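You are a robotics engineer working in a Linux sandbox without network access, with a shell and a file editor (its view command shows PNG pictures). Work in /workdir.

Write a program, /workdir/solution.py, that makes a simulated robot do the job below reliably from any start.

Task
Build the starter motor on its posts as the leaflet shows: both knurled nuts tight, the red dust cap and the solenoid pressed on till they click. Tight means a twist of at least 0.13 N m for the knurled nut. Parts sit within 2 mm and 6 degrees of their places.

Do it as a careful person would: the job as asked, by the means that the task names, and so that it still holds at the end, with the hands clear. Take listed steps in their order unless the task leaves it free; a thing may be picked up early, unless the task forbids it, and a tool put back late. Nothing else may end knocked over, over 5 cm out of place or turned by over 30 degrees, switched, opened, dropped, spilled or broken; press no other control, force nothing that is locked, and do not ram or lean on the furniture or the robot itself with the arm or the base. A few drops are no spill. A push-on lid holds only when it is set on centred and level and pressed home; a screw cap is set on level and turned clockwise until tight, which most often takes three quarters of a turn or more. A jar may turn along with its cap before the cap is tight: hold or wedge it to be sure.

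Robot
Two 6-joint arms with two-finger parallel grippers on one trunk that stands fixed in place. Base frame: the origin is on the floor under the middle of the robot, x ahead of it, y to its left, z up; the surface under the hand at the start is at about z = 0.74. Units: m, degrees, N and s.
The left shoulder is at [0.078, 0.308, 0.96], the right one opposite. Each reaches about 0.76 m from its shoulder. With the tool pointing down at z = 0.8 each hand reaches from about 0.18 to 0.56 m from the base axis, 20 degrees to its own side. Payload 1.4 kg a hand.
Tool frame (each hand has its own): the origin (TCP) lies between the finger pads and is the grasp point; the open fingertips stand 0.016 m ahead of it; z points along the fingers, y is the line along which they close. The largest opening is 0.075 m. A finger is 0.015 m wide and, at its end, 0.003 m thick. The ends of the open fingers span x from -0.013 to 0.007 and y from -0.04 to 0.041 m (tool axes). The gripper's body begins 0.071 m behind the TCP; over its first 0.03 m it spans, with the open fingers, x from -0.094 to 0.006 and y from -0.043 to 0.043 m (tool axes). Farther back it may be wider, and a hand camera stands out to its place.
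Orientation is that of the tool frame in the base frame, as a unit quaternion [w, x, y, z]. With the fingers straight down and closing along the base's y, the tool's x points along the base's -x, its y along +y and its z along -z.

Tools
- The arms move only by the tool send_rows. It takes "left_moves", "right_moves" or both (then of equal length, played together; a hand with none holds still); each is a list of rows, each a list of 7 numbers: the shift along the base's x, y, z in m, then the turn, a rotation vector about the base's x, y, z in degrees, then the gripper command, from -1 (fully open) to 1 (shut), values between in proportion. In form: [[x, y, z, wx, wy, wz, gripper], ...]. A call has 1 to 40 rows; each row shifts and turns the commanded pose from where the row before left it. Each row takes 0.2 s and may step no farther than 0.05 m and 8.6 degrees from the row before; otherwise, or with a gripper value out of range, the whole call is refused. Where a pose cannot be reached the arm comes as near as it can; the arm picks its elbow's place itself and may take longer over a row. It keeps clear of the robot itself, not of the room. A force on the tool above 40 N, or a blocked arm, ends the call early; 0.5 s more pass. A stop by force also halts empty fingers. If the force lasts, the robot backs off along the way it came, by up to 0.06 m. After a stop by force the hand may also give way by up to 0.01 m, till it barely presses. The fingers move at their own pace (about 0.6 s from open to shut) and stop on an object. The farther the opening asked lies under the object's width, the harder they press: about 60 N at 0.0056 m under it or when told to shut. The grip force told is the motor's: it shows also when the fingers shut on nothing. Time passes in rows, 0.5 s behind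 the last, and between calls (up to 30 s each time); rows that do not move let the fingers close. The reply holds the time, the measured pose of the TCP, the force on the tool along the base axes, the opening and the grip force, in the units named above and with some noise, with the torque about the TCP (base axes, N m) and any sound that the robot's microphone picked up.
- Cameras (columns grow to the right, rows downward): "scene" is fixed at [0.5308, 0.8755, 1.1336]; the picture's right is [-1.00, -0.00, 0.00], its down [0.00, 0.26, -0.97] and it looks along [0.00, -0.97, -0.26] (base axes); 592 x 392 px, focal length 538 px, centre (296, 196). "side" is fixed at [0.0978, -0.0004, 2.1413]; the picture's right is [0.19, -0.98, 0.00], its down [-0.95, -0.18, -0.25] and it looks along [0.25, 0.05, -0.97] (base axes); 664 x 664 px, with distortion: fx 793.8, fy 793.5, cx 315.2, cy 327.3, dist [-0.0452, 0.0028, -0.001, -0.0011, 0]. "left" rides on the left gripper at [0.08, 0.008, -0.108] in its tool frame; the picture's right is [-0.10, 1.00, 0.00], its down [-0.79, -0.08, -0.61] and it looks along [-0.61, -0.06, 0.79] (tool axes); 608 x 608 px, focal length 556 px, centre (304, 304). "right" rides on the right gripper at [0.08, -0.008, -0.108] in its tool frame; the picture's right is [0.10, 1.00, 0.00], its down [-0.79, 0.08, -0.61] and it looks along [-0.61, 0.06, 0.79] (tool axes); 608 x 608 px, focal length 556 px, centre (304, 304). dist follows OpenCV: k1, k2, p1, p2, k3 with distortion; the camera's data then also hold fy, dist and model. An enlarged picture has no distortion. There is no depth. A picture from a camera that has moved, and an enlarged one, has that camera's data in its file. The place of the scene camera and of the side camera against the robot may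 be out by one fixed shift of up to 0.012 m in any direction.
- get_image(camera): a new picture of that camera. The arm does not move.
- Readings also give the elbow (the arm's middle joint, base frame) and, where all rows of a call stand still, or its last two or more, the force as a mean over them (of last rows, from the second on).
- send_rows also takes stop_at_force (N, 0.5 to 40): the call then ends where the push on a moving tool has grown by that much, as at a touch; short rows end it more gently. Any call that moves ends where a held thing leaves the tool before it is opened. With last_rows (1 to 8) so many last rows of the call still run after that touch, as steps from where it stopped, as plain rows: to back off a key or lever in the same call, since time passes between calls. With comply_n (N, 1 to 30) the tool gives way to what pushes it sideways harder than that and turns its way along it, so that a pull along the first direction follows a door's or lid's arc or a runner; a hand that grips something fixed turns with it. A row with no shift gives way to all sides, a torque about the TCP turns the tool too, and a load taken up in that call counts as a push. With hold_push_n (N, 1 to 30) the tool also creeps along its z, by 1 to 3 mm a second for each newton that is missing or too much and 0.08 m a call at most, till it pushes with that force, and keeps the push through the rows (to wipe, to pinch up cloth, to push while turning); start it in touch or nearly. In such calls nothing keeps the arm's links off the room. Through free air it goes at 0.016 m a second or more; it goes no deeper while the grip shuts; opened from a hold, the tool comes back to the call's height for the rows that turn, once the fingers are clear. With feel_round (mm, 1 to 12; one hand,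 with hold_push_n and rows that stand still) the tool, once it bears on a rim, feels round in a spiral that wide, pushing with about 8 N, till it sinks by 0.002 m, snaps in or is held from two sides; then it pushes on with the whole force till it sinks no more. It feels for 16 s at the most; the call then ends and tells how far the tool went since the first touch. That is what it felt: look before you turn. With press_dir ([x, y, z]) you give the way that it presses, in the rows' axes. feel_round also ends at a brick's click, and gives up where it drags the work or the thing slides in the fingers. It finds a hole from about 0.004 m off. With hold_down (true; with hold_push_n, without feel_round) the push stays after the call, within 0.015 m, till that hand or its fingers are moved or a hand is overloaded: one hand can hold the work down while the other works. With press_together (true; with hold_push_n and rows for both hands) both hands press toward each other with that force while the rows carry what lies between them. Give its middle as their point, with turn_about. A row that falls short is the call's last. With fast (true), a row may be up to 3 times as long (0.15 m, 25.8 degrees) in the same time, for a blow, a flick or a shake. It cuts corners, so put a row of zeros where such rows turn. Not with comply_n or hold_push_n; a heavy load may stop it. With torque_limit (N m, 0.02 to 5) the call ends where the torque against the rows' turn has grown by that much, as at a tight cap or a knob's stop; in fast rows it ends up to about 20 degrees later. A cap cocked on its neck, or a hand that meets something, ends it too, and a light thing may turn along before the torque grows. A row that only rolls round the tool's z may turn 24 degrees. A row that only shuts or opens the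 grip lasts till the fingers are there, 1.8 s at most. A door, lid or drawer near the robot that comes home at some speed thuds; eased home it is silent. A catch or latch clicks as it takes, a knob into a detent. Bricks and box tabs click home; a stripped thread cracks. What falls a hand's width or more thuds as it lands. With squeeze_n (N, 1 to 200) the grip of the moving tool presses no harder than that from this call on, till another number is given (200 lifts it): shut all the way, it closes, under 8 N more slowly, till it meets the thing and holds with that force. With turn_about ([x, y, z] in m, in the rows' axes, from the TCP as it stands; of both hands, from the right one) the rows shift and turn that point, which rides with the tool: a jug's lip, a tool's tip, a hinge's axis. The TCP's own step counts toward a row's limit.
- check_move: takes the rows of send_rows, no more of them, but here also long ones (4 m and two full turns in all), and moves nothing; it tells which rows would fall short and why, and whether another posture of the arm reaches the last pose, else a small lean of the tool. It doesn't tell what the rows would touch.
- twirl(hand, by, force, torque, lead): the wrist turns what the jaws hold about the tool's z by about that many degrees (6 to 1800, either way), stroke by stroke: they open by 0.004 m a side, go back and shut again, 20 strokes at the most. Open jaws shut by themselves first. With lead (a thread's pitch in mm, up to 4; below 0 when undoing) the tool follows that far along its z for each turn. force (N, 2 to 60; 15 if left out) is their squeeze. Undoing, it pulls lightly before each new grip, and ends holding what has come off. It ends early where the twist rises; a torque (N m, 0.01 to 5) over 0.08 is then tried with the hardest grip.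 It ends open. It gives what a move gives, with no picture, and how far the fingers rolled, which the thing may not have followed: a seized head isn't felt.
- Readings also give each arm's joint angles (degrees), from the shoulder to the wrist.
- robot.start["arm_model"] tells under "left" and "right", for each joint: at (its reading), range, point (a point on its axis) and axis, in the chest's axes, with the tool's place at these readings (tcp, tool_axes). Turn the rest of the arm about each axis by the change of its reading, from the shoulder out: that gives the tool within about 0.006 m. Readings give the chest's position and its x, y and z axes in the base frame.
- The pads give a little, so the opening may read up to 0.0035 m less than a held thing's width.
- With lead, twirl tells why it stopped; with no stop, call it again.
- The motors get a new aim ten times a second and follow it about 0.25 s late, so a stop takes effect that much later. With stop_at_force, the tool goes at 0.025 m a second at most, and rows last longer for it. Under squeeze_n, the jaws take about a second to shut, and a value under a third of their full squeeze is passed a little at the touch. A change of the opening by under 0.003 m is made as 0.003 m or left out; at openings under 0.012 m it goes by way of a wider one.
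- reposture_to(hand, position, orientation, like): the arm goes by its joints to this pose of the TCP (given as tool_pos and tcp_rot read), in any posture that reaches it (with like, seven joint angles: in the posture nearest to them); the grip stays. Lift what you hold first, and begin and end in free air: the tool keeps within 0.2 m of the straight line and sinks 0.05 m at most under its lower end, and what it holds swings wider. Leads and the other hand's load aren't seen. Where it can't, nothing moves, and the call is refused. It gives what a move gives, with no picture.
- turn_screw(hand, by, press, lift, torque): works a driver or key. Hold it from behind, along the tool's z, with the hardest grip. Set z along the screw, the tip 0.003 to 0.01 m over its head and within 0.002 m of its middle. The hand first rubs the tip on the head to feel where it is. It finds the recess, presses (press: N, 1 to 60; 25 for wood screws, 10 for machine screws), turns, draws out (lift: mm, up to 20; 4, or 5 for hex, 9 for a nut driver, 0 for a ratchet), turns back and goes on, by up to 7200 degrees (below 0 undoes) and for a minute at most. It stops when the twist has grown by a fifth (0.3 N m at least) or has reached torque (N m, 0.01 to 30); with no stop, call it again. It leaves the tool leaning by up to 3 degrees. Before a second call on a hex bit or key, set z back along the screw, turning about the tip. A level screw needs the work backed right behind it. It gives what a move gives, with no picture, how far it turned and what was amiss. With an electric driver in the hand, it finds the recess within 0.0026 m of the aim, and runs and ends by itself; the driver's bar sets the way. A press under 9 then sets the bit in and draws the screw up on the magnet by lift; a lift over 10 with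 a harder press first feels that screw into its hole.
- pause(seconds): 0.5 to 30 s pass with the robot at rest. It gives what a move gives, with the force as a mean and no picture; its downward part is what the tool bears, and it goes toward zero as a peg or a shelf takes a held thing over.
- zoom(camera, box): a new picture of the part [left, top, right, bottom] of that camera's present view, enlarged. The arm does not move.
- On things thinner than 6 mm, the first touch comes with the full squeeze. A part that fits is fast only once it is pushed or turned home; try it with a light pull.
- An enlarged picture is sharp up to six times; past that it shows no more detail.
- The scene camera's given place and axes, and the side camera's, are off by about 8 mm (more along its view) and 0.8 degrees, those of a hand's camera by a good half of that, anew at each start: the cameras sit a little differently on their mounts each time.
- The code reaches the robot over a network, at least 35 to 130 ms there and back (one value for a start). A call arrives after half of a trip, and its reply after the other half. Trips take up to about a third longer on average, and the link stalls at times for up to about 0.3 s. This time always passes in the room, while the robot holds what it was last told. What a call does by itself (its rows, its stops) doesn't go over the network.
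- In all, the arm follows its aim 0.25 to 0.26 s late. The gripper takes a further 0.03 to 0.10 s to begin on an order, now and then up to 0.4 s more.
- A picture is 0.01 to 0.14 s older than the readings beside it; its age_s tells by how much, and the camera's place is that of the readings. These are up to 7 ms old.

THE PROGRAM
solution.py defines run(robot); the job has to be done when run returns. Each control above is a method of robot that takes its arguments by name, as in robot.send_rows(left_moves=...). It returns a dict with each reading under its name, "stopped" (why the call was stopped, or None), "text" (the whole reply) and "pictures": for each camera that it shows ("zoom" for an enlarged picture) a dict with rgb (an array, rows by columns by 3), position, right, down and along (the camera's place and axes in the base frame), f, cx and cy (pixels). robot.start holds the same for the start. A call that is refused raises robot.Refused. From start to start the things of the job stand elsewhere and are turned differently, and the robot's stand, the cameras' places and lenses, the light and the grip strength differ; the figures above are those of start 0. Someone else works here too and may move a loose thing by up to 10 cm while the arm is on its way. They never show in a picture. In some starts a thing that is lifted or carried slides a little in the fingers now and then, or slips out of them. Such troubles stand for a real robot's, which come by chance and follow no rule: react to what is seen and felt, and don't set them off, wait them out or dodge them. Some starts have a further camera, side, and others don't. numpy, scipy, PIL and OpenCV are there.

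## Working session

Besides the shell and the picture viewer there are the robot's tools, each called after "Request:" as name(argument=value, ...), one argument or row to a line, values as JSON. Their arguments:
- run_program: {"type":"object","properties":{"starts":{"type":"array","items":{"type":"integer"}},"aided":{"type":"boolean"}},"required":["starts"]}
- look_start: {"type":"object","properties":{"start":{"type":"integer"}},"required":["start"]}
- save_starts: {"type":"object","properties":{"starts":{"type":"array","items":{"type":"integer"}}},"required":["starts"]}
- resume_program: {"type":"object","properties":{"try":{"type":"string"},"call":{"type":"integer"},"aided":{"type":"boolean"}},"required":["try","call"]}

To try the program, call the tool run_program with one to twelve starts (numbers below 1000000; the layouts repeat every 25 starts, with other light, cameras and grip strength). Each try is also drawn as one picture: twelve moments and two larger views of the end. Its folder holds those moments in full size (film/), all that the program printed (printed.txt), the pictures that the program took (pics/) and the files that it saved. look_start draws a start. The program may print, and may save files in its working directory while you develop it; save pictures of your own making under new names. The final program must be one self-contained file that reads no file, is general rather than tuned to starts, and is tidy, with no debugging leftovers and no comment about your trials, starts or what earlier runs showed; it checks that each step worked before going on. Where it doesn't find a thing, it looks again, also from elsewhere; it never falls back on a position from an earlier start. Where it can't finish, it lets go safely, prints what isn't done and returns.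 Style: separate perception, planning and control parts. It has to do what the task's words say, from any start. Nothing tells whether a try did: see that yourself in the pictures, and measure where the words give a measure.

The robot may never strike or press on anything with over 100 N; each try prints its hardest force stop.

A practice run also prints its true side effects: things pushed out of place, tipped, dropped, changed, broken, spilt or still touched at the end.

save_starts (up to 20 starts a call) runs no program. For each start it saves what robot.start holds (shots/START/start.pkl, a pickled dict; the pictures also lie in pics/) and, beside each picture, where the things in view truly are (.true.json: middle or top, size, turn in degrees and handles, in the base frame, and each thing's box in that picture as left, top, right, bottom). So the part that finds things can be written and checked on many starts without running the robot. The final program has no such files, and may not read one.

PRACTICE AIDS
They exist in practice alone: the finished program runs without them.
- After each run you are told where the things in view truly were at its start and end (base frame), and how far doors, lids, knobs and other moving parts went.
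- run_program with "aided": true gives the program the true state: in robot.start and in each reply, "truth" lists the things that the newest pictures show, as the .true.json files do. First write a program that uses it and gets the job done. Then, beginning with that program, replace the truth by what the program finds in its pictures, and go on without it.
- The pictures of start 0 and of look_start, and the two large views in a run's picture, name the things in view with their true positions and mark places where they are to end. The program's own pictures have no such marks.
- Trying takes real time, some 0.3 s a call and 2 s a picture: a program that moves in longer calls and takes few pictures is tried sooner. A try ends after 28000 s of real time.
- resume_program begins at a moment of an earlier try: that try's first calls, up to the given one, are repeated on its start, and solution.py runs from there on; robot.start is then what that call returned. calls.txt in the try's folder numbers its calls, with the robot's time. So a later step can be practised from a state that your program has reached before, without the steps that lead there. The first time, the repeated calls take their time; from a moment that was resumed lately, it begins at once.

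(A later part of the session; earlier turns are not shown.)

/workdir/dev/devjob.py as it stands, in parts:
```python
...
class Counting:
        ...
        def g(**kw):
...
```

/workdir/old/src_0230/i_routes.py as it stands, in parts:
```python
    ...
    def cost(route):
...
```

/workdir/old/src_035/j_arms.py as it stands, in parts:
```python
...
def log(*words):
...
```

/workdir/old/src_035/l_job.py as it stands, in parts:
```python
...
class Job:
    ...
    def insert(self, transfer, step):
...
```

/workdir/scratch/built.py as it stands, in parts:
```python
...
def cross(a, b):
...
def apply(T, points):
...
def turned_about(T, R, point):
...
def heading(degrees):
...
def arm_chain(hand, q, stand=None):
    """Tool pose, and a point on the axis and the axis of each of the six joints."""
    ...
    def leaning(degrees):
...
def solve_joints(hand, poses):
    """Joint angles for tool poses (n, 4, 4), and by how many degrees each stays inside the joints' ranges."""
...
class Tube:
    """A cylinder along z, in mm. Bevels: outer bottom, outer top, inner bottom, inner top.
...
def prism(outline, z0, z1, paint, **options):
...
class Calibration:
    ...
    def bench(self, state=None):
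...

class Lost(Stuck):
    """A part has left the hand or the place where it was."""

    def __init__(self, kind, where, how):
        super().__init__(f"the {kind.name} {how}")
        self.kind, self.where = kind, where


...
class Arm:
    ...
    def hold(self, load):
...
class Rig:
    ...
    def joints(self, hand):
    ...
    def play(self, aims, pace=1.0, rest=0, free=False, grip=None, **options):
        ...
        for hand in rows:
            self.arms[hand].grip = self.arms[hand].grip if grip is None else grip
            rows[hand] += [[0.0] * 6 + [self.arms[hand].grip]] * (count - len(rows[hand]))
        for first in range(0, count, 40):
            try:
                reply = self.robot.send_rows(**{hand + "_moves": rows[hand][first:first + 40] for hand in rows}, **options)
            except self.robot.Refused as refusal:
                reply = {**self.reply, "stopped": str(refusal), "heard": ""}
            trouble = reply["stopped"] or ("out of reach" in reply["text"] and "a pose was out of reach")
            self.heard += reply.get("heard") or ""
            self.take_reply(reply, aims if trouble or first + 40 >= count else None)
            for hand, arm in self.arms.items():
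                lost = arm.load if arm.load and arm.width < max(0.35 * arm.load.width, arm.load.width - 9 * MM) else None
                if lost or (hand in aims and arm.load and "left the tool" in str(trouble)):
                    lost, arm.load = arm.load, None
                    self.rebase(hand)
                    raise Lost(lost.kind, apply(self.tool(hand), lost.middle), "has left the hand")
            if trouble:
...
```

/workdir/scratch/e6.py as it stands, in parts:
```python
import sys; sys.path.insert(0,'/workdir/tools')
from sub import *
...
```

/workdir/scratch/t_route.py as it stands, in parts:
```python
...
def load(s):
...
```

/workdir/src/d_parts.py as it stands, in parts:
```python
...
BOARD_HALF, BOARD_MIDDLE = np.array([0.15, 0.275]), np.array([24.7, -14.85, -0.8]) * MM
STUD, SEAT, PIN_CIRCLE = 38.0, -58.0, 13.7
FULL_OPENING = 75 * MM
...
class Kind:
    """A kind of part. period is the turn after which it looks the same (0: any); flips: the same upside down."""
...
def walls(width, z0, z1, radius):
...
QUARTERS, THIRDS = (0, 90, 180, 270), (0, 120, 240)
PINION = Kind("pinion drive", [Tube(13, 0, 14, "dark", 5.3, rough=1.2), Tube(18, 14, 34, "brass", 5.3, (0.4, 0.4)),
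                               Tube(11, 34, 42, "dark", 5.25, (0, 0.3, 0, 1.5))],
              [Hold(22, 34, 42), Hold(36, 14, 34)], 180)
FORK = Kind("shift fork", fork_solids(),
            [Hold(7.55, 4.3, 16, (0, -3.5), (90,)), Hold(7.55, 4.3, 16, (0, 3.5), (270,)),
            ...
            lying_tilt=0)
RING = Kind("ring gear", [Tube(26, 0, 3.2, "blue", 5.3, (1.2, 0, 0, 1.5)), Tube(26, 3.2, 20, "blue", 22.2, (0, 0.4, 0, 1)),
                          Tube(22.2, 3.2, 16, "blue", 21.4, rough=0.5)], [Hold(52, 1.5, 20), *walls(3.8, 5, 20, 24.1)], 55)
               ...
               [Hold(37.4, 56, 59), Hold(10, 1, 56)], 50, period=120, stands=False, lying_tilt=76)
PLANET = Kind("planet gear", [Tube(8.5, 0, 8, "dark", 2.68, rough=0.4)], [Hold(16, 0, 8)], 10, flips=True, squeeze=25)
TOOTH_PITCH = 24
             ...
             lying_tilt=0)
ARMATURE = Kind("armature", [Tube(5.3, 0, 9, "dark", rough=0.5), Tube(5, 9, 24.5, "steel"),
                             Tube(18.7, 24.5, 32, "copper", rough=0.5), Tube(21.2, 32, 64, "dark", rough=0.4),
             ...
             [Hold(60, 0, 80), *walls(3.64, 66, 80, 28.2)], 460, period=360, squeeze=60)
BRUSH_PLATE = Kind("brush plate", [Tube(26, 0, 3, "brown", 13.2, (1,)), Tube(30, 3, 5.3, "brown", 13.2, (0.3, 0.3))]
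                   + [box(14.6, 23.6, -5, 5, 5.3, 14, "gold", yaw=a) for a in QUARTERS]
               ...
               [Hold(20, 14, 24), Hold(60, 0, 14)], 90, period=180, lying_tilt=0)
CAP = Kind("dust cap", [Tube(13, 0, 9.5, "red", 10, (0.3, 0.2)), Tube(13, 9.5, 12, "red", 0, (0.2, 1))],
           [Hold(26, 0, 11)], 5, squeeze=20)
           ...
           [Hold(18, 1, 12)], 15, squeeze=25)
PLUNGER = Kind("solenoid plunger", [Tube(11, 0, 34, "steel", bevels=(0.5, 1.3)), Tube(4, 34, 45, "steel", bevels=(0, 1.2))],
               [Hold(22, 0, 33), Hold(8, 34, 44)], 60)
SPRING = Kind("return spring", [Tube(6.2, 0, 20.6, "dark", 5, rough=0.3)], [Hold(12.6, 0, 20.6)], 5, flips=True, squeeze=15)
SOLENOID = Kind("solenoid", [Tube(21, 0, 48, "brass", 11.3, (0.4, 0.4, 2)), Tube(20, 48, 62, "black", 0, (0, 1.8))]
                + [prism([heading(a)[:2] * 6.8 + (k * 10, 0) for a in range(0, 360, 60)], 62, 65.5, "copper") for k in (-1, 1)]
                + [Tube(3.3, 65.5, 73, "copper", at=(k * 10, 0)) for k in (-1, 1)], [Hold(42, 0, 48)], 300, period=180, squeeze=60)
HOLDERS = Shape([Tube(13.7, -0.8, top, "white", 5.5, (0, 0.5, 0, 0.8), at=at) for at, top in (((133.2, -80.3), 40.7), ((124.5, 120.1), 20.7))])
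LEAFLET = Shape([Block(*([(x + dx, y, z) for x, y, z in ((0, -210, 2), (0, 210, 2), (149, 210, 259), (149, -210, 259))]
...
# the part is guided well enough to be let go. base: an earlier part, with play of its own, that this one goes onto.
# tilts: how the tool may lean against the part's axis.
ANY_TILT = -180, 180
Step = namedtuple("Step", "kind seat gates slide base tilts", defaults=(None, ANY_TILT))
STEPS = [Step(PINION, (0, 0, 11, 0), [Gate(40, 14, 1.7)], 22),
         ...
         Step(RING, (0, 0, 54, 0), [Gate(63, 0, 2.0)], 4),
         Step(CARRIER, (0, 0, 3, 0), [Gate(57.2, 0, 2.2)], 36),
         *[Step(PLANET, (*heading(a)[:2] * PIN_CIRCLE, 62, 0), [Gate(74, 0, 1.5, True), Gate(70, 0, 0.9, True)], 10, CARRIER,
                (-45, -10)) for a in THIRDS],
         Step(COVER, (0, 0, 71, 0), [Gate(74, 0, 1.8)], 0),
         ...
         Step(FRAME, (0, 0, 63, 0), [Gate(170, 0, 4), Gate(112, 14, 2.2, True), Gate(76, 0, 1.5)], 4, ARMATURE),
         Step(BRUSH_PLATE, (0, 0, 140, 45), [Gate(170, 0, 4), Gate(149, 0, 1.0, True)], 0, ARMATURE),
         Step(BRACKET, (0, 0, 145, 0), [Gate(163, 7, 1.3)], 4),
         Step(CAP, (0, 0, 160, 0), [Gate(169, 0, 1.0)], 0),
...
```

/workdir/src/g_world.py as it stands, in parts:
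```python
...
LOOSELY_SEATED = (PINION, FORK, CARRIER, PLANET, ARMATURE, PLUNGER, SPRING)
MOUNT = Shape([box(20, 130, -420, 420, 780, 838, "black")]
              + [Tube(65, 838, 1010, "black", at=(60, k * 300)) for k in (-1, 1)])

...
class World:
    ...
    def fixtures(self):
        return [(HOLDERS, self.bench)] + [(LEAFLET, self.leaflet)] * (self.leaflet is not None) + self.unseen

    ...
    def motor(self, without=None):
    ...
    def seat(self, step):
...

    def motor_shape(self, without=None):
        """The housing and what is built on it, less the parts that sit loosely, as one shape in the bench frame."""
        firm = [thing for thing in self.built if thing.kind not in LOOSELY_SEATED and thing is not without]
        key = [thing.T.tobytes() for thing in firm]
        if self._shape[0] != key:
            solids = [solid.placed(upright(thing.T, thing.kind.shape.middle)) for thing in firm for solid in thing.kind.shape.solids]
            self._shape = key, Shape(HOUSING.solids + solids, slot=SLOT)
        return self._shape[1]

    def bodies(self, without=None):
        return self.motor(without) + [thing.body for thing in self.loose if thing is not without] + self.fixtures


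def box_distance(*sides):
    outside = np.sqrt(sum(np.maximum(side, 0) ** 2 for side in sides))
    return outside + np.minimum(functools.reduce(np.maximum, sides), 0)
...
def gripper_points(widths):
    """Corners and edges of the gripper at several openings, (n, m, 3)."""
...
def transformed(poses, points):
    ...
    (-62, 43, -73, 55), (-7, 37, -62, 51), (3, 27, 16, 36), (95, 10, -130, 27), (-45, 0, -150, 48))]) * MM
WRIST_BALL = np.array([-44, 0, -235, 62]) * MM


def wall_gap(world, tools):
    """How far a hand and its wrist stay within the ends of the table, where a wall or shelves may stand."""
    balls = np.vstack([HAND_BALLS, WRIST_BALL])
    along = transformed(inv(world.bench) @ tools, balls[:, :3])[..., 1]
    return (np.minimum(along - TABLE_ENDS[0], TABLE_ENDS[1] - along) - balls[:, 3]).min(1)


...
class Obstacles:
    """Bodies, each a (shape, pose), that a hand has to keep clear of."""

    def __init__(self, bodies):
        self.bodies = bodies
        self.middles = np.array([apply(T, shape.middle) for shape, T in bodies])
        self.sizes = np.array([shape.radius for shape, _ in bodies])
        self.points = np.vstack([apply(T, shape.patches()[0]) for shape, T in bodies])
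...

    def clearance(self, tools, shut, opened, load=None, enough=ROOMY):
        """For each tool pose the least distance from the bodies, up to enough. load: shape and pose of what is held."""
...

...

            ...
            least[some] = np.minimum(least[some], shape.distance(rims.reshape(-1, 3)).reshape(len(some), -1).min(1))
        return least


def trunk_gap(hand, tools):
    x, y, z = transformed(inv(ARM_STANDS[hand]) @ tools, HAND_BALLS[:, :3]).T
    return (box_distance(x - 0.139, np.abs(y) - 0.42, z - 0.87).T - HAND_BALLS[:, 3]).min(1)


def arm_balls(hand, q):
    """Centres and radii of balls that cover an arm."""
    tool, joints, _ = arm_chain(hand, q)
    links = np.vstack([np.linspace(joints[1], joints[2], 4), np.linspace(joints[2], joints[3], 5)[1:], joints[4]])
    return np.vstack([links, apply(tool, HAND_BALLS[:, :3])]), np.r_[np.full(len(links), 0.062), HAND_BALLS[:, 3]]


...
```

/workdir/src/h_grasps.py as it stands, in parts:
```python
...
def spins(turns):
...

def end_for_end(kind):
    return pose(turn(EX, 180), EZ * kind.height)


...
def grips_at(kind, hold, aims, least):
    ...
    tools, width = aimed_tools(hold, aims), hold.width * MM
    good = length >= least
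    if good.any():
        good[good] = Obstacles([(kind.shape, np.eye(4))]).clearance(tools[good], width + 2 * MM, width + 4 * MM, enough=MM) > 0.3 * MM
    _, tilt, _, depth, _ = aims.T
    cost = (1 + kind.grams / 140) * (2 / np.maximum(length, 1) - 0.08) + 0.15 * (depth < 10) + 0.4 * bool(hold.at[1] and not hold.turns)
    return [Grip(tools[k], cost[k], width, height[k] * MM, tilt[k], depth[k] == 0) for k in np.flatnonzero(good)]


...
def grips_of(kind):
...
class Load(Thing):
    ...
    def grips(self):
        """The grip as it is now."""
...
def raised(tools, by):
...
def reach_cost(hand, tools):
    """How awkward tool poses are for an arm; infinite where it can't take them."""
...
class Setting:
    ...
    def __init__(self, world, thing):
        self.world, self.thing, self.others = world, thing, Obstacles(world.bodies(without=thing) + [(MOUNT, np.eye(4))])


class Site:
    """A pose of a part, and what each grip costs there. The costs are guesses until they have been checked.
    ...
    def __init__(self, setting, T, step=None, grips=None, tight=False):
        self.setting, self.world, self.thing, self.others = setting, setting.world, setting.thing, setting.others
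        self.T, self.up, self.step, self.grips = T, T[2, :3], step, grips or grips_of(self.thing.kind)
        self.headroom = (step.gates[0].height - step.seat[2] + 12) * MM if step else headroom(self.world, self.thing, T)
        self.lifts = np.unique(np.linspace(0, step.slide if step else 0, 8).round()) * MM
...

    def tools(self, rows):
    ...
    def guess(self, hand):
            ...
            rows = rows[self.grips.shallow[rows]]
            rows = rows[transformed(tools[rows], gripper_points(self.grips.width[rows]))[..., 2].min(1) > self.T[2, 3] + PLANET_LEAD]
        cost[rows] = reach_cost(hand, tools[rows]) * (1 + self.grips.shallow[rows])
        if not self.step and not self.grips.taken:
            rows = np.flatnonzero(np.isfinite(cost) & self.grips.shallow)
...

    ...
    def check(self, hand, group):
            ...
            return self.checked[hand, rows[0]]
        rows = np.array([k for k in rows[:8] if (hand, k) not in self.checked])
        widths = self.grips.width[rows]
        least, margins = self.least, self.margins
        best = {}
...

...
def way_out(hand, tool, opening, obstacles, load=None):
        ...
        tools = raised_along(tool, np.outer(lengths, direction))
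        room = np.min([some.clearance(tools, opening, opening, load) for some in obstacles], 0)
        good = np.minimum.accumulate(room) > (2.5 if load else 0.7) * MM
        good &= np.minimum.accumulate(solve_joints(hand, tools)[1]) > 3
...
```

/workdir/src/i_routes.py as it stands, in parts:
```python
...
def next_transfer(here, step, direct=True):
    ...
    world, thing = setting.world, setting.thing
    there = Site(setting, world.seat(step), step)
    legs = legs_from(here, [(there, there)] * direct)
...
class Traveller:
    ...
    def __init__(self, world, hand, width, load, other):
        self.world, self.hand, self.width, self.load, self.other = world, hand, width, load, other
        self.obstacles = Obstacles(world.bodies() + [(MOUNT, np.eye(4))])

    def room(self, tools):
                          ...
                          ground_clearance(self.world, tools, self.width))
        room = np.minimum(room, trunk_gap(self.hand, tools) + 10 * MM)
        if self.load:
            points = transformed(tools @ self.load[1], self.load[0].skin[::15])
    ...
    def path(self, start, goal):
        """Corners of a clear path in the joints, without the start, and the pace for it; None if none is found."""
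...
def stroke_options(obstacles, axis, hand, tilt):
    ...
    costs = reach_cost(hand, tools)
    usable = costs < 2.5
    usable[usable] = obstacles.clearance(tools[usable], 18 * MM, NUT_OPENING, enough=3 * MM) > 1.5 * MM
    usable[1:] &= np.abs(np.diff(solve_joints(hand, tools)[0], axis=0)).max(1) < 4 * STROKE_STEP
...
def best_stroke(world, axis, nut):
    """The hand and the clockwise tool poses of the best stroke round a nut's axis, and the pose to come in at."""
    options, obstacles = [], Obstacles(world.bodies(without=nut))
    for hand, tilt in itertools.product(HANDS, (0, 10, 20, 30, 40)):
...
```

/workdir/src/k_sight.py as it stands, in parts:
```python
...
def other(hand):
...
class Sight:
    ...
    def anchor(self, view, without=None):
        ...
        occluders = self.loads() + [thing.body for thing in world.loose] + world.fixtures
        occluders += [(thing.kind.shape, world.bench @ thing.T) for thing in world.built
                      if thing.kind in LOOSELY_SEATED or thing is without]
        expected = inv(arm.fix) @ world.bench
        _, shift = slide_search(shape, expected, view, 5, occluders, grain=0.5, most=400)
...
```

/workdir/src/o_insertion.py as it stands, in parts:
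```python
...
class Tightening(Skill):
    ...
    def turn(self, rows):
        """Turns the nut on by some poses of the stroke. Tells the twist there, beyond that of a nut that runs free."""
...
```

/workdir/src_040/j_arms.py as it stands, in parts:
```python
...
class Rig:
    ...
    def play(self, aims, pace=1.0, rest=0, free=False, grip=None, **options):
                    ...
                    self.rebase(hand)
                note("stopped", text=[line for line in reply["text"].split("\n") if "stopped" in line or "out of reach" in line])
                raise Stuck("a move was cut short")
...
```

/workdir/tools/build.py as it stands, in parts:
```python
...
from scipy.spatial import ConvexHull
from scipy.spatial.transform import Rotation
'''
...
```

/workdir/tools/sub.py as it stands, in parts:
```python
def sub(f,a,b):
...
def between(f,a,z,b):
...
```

```bash
cd /workdir && rm -rf src_041 && cp -r src src_041 && cat tools/sub.py && cat > scratch/e1.py <<'EOF'
import sys; sys.path.insert(0,'/workdir/tools')
from sub import *
# ---- part models
sub('d','STUD, SEAT, PIN_CIRCLE = 38.0, -58.0, 13.7','STUD, SEAT, PIN_CIRCLE = 38.0, -58.0, 13.5')
between('d','PINION = Kind(','FORK = Kind(','''PINION = Kind("pinion drive", [Tube(12.8, 0, 14.1, "dark", 5.2, rough=1.2), Tube(18, 14.1, 34.4, "brass", 5.2, (0.4, 0.4)),
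                               Tube(11, 34.4, 41.9, "dark", 5.2, (0, 0.3, 0, 1.5))],
              [Hold(22, 34.4, 42), Hold(36, 14, 34)], 180)
''')
between('d','RING = Kind(','PLANET = Kind(','''RING = Kind("ring gear", [Tube(26, 0, 3.9, "blue", 5.2, (0.6, 0, 0, 1.6)), Tube(26, 3.9, 20, "blue", 22.2, (0, 0, 0, 1)),
                          Tube(22.2, 3.9, 16, "blue", 21.4, outline=False)], [Hold(52, 1, 20), *walls(3.8, 5, 20, 24.1)], 55)
CARRIER = Kind("planet carrier", [Tube(5, 0, 55, "steel", bevels=(2,)), Tube(18.95, 55, 58.9, "steel", bevels=(0.6, 0.6))]
               + [Tube(2.45, 58.9, 67.1, "steel", bevels=(0, 0.6), at=heading(a)[:2] * PIN_CIRCLE) for a in THIRDS],
               [Hold(37.9, 55.3, 58.7), Hold(10, 2, 55)], 50, period=120, stands=False, lying_tilt=76)
''')
between('d','ARMATURE = Kind(','LABEL = ','''ARMATURE = Kind("armature", [Tube(5.2, 0, 8.8, "dark", rough=0.5), Tube(5.1, 8.8, 24.3, "steel"),
                             Tube(18.7, 24.3, 32.2, "copper", rough=0.5), Tube(21.3, 32.2, 64.3, "dark", rough=0.4),
                             Tube(18.7, 64.3, 71, "copper", rough=0.5), Tube(12.4, 71, 87, "copper", rough=0.3),
                             Tube(4, 87, 102, "steel", bevels=(0, 1.2))],
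                [Hold(24.6, 71, 87), Hold(42.4, 32, 64), Hold(8, 87, 101)], 480, squeeze=60, stands=False)
''')
between('d','BRUSH_PLATE = Kind(','CAP = Kind(','''BRUSH_PLATE = Kind("brush plate", [Tube(26, 0, 4, "brown", 13.25, (1,)), Tube(30, 4, 6, "brown", 13.25, (0.4, 0.4))]
                   + [box(14.75, 23.75, -5, 5, 6, 14, "gold", yaw=a) for a in QUARTERS]
                   + [box(12.9, 14.75, -3.75, 3.75, 7.5, 13, "black", yaw=a) for a in QUARTERS],
                   [Hold(47.5, 6, 14, turns=QUARTERS), Hold(60, 4, 6)], 30, period=90, lying_tilt=0)
BRACKET = Kind("end bracket", [Tube(29.9, 0, 10, "steel", 26.5, (0.4, 0.3)), Tube(29.9, 10, 14, "steel", 4.26, (0.3, 0.4)),
                               Tube(9.9, 14, 24, "steel", 4.26, (0, 0.4))]
               + [Tube(7.95, 8, 14, "steel", 3.3, (0.3, 0.3), at=(k * STUD, 0), notch=(90 + 90 * k, 40)) for k in (-1, 1)]
               + [box(k * 28, k * 33, -6.5, 6.5, 8, 14, "steel") for k in (-1, 1)],
               [Hold(20, 14, 24), Hold(60, 0, 14)], 90, period=180, lying_tilt=0)
''')
sub('d','bevels=(0.5, 1.3)), Tube(4, 34, 45,','bevels=(1, 1.3)), Tube(3.9, 34, 45,')
sub('d','Tube(6.2, 0, 20.6, "dark", 5, rough=0.3)','Tube(6.05, 0, 20.6, "dark", 5.05, rough=0.3)')
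between('d','SOLENOID = Kind(','HOLDERS = ','''SOLENOID = Kind("solenoid", [Tube(21, 0, 48, "brass", 11.35, (0.3, 0.3, 2)), Tube(20, 48, 62, "black", 0, (0, 2))]
                + [prism([heading(a)[:2] * 6.4 + (k * 10, 0) for a in range(0, 360, 60)], 62, 65.8, "copper") for k in (-1, 1)]
                + [Tube(3.4, 65.8, 72.6, "copper", at=(k * 10, 0)) for k in (-1, 1)], [Hold(42, 0, 48)], 300, period=180, squeeze=60)
''')
sub('d','[Gate(57.2, 0, 2.2)]','[Gate(58, 0, 2.2)]')
sub('d','Step(BRUSH_PLATE, (0, 0, 140, 45)','Step(BRUSH_PLATE, (0, 0, 139, 45)')
sub('d','[Gate(163, 7, 1.3)]','[Gate(162, 8, 1.3)]')
sub('d','''# tilts: how the tool may lean against the part's axis.''','''# tilts: how the tool may lean against the part's axis. lean: how far the part is held leaning toward the motor's axis.''')
sub('d','"kind seat gates slide base tilts", defaults=(None, ANY_TILT))','"kind seat gates slide base tilts lean", defaults=(None, ANY_TILT, 0))')
sub('d','(-45, -10)) for a in THIRDS]','(-45, -10), 7) for a in THIRDS]')
# ---- world
sub('g','box(20, 130, -420, 420, 780, 838, "black")]\n              + [Tube(65, 838, 1010,','box(20, 140, -420, 420, 790, 870, "black")]\n              + [Tube(65, 870, 1010,')
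sub('g','return [(HOLDERS, self.bench)] + [(LEAFLET','return [(HOLDERS, self.bench), (MOUNT, np.eye(4))] + [(LEAFLET')
sub('h','Obstacles(world.bodies(without=thing) + [(MOUNT, np.eye(4))])','Obstacles(world.bodies(without=thing))')
sub('i','Obstacles(world.bodies() + [(MOUNT, np.eye(4))])','Obstacles(world.bodies())')
sub('g','''    def motor_shape(self''','''    def leaning(self, step, seat):
        """A seat's pose, tipped as its step's part is when the hand brings it."""
        axis = cross(seat[:3, 3] - self.bench[:3, 3], EZ)
        return turned_about(seat, turn(axis, step.lean), seat[:3, 3]) if step.lean else seat

    def motor_shape(self''')
sub('g','''WRIST_BALL = np.array([-44, 0, -235, 62]) * MM
''','''WRIST_REACH = 0.118
# These cover the wrist's motors, in the frame of the link that the hand hinges on, and the end of the forearm.
WRIST_BALLS = np.array([(-52, 0, 0, 34), (-69, 0, 0, 37), (-66, 0, -26, 38), (0, -12, -74, 42), (0, 12, -74, 42)]) * MM
FOREARM_BALLS = np.array([(0, 0, -55, 42), (0, 0, -110, 42)]) * MM


def wrist_balls(hand, tools):
    """Centres (n, m, 3) and radii of balls that cover an arm's wrist when its hand is at some poses."""
    q, hinges = solve_joints(hand, tools)[0], transformed(tools, WRIST_IN_TOOL[None])
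    link, forearm = (ARM_STANDS[hand][:3, :3] @ Rotation.from_euler("ZY", np.c_[-SIDE[hand] * q[:, 0], pitch], degrees=True).as_matrix()
                     for pitch in (q[:, 1:4].sum(1), q[:, 1:3].sum(1) - FOREARM_BEND))
    offsets = [WRIST_BALLS[:, :3] @ link.transpose(0, 2, 1),
               FOREARM_BALLS[:, :3] @ forearm.transpose(0, 2, 1) - WRIST_LINK * link[:, None, :, 2]]
    return hinges + np.concatenate(offsets, 1), np.r_[WRIST_BALLS[:, 3], FOREARM_BALLS[:, 3]]
''')
sub('g','balls = np.vstack([HAND_BALLS, WRIST_BALL])','balls = np.vstack([HAND_BALLS, [*WRIST_IN_TOOL, WRIST_REACH]])')
sub('g','''    """Bodies, each a (shape, pose), that a hand has to keep clear of."""

    def __init__(self, bodies):
        self.bodies = bodies
''','''    """Bodies, each a (shape, pose), that a hand has to keep clear of, and the height of the floor under them."""

    def __init__(self, bodies, floor=0.0):
        self.bodies, self.floor = bodies, floor
''')
sub('g','''        return least


def trunk_gap''','''        return least

    @functools.cached_property
    def tree(self):
        return KDTree(self.points.reshape(-1, 3), balanced_tree=False)

    def wrist_clearance(self, hand, tools):
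        centres, radii = wrist_balls(hand, tools)
        distances = self.tree.query(centres, distance_upper_bound=0.08)[0]
        return (np.minimum(distances, centres[..., 2] - self.floor) - radii).min(1)


def trunk_gap''')
sub('a','from scipy.spatial.transform import Rotation','from scipy.spatial import KDTree\nfrom scipy.spatial.transform import Rotation')
sub('g','''    return np.vstack([links, apply(tool, HAND_BALLS[:, :3])]), np.r_[np.full(len(links), 0.062), HAND_BALLS[:, 3]]''',
'''    links = np.vstack([links, joints[4] + SIDE[hand] * axes[4] * 0.045])
    return np.vstack([links, apply(tool, HAND_BALLS[:, :3])]), np.r_[np.full(len(links), 0.062), HAND_BALLS[:, 3]]''')
sub('g','''    tool, joints, _ = arm_chain(hand, q)
    links =''','''    tool, joints, axes = arm_chain(hand, q)
    links =''')
sub('g','''        return self.motor(without) + [thing.body for thing in self.loose if thing is not without] + self.fixtures
''','''        return self.motor(without) + [thing.body for thing in self.loose if thing is not without] + self.fixtures

    def obstacles(self, without=None):
        return Obstacles(self.bodies(without), self.board_top)
''')
sub('h','Obstacles(world.bodies(without=thing))','world.obstacles(without=thing)')
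sub('i','Obstacles(world.bodies())','world.obstacles()')
sub('i','Obstacles(world.bodies(without=nut))','world.obstacles(without=nut)')
# ---- grasps
sub('h','''def end_for_end(kind):''','''def spun_toward(kind, T, other):
    """Of the poses in which a part looks as it does at T, the one that is turned most like another."""
    poses = T @ spins(np.arange(0, 360, kind.period or 2))
    return poses[np.einsum("nij,ij->n", poses[:, :3, :3], other[:3, :3]).argmax()]


def end_for_end(kind):''')
sub('h','''    good = length >= least
    if good.any():
        good[good] = Obstacles([(kind.shape, np.eye(4))]).clearance(tools[good], width + 2 * MM, width + 4 * MM, enough=MM) > 0.3 * MM
''','''    part = Obstacles([(kind.shape, np.eye(4))])

    def clear(rows, *misses):
        for miss in misses:
            if rows.any():
                rows[rows] = part.clearance(raised(tools[rows], EZ * miss * MM), width + 2 * MM, width + 4 * MM, enough=MM) > 0.3 * MM
        return rows

    good = clear(length >= least, 0)
    forgiving = clear(good.copy(), -1.2, 1.2)
''')
sub('h','''+ 0.4 * bool(hold.at[1] and not hold.turns)
''','''+ 0.5 * ~forgiving
    cost += 0.4 * bool(hold.at[1] and not hold.turns)
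''')
sub('h','''        self.T, self.up, self.step, self.grips = T, T[2, :3], step, grips or grips_of(self.thing.kind)
''','''        self.T, self.up, self.step, self.grips = T, T[2, :3], step, grips or grips_of(self.thing.kind)
''')
sub('i','there = Site(setting, world.seat(step), step)','there = Site(setting, world.leaning(step, world.seat(step)), step)')
sub('h','''            rows = rows[transformed(tools[rows], gripper_points(self.grips.width[rows]))[..., 2].min(1) > self.T[2, 3] + PLANET_LEAD]
        cost[rows] = reach_cost(hand, tools[rows]) * (1 + self.grips.shallow[rows])
''','''            rows = rows[transformed(self.grips.tools[rows], gripper_points(self.grips.width[rows]))[..., 2].min(1) > PLANET_LEAD]
        cost[rows] = reach_cost(hand, tools[rows]) * (1 + self.grips.shallow[rows])
        if self.step and kind is PLANET:
            cost += 0.06 * np.maximum(-15 - self.grips.tilt, 0)
''')
sub('h','''        rows = np.array([k for k in rows[:8] if (hand, k) not in self.checked])
''','''        cramped = self.others.wrist_clearance(hand, self.tools(rows)) < 2 * MM
        if cramped.any():
            self.costs[hand][rows[cramped]] = np.inf
            return None
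        rows = np.array([k for k in rows[:8] if (hand, k) not in self.checked])
''')
sub('h','''        room = np.min([some.clearance(tools, opening, opening, load) for some in obstacles], 0)
''','''        room = np.min([obstacles[0].wrist_clearance(hand, tools)] + [some.clearance(tools, opening, opening, load) for some in obstacles], 0)
''')
sub('i','''        room = np.minimum(room, trunk_gap(self.hand, tools) + 10 * MM)
''','''        room = np.min([room, trunk_gap(self.hand, tools) + 10 * MM, self.obstacles.wrist_clearance(self.hand, tools)], 0)
''')
sub('i','''    usable = costs < 2.5
''','''    usable = (costs < 2.5) & (obstacles.wrist_clearance(hand, tools) > 5 * MM)
''')
# ---- arms
sub('j','''class Lost(Stuck):''','''class BadGrip(Stuck):
    """A part can't be put in its place as the hand holds it."""


class Lost(Stuck):''')
sub('j','''            trouble = reply["stopped"] or ("out of reach" in reply["text"] and "a pose was out of reach")
''','''            trouble = reply["stopped"] or any(words in reply["text"] for words in ("out of reach", "leant on"))
''')
sub('j','''if "stopped" in line or "out of reach" in line])''','''if "stopped" in line or "out of reach" in line or "leant" in line])''')
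# ---- sight
sub('k','''        occluders += [(thing.kind.shape, world.bench @ thing.T) for thing in world.built
                      if thing.kind in LOOSELY_SEATED or thing is without]
''','''        unsure = [thing for thing in world.built if thing.kind in LOOSELY_SEATED] + [without] * bool(without)
        occluders += [(thing.kind.shape, world.bench @ thing.T) for thing in unsure]
''')
EOF
python3 scratch/e1.py; grep -h "leant" -r runs/04[01]_start*/calls.txt | head -3; python3 - <<'EOF'
import pickle,sys,glob,re
sys.path.insert(0,'/workdir/dev')
import os; os.chdir('/workdir/scratch')
from devjob import *
W=[];n=0
for f in glob.glob('/workdir/runs/041_start*/log.pkl'):
    L=pickle.load(open(f,'rb')); g={'left':-1,'right':-1}; w={}
    for c in L:
        if 'leant' in c['reply']['text'] and n<3: n+=1; print([l for l in c['reply']['text'].split('\n') if 'leant' in l])
        for h in HANDS:
            rows=c['kw'].get(h+'_moves')
            if rows:
                if g[h]>.99 and rows[-1][6]<.99: W.append((w[h],(1-rows[-1][6])/2*.075,c['reply'][h+'_width'],f[-16:-8],c['reply']['t']))
                g[h]=rows[-1][6]
            if h+'_width' in c['reply']: w[h]=c['reply'][h+'_width']
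print(len(W))
for a,b,c,f,t in W:
    if b-c>.0012: print(f,t,a,round(b,4),c)
EOF
```

```text
def sub(f,a,b):
    f='/workdir/'+f if '/' in f else '/workdir/src/'+[x for x in __import__('os').listdir('/workdir/src') if x.startswith(f+'_')][0]
    s=open(f).read(); assert s.count(a)==1,(f,s.count(a),a); open(f,'w').write(s.replace(a,b))
def between(f,a,z,b):
    f='/workdir/'+f if '/' in f else '/workdir/src/'+[x for x in __import__('os').listdir('/workdir/src') if x.startswith(f+'_')][0]
    s=open(f).read(); assert s.count(a)==1,(f,s.count(a),a); i=s.index(a); j=s.index(z,i+1) if z else len(s); open(f,'w').write(s[:i]+b+s[j:])
['the right forearm leant on something, up to 18 N']
['the left forearm leant on something, up to 21 N']
['the left forearm leant on something, up to 14 N']
362
_start38 744.9 0.019 0.024 0.0226
_start47 174.0 0.0213 0.03 0.0213Traceback (most recent call last):
  File "/workdir/scratch/e1.py", line 9, in <module>
    between('d','RING = Kind(','PLANET = Kind(','''RING = Kind("ring gear", [Tube(26, 0, 3.9, "blue", 5.2, (0.6, 0, 0, 1.6)), Tube(26, 3.9, 20, "blue", 22.2, (0, 0, 0, 1)),
    ~~~~~~~^^^^^^^^^^^^^^^^^^^^^^^^^^^^^^^^^^^^^^^^^^^^^^^^^^^^^^^^^^^^^^^^^^^^^^^^^^^^^^^^^^^^^^^^^^^^^^^^^^^^^^^^^^^^^^^^^^^^^^^^^^^^^^^^^^^^^^^^^^^^^^^^^^^^^^^^^^^^^^^^^
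                              Tube(22.2, 3.9, 16, "blue", 21.4, outline=False)], [Hold(52, 1, 20), *walls(3.8, 5, 20, 24.1)], 55)
                              ^^^^^^^^^^^^^^^^^^^^^^^^^^^^^^^^^^^^^^^^^^^^^^^^^^^^^^^^^^^^^^^^^^^^^^^^^^^^^^^^^^^^^^^^^^^^^^^^^^^
    ...<2 lines>...
                   [Hold(37.9, 55.3, 58.7), Hold(10, 2, 55)], 50, period=120, stands=False, lying_tilt=76)
                   ^^^^^^^^^^^^^^^^^^^^^^^^^^^^^^^^^^^^^^^^^^^^^^^^^^^^^^^^^^^^^^^^^^^^^^^^^^^^^^^^^^^^^^^
    ''')
    ^^^^
  File "/workdir/tools/sub.py", line 6, in between
    s=open(f).read(); assert s.count(a)==1,(f,s.count(a),a); i=s.index(a); j=s.index(z,i+1) if z else len(s); open(f,'w').write(s[:i]+b+s[j:])
                             ^^^^^^^^^^^^^
AssertionError: ('/workdir/src/d_parts.py', 2, 'RING = Kind(')
```

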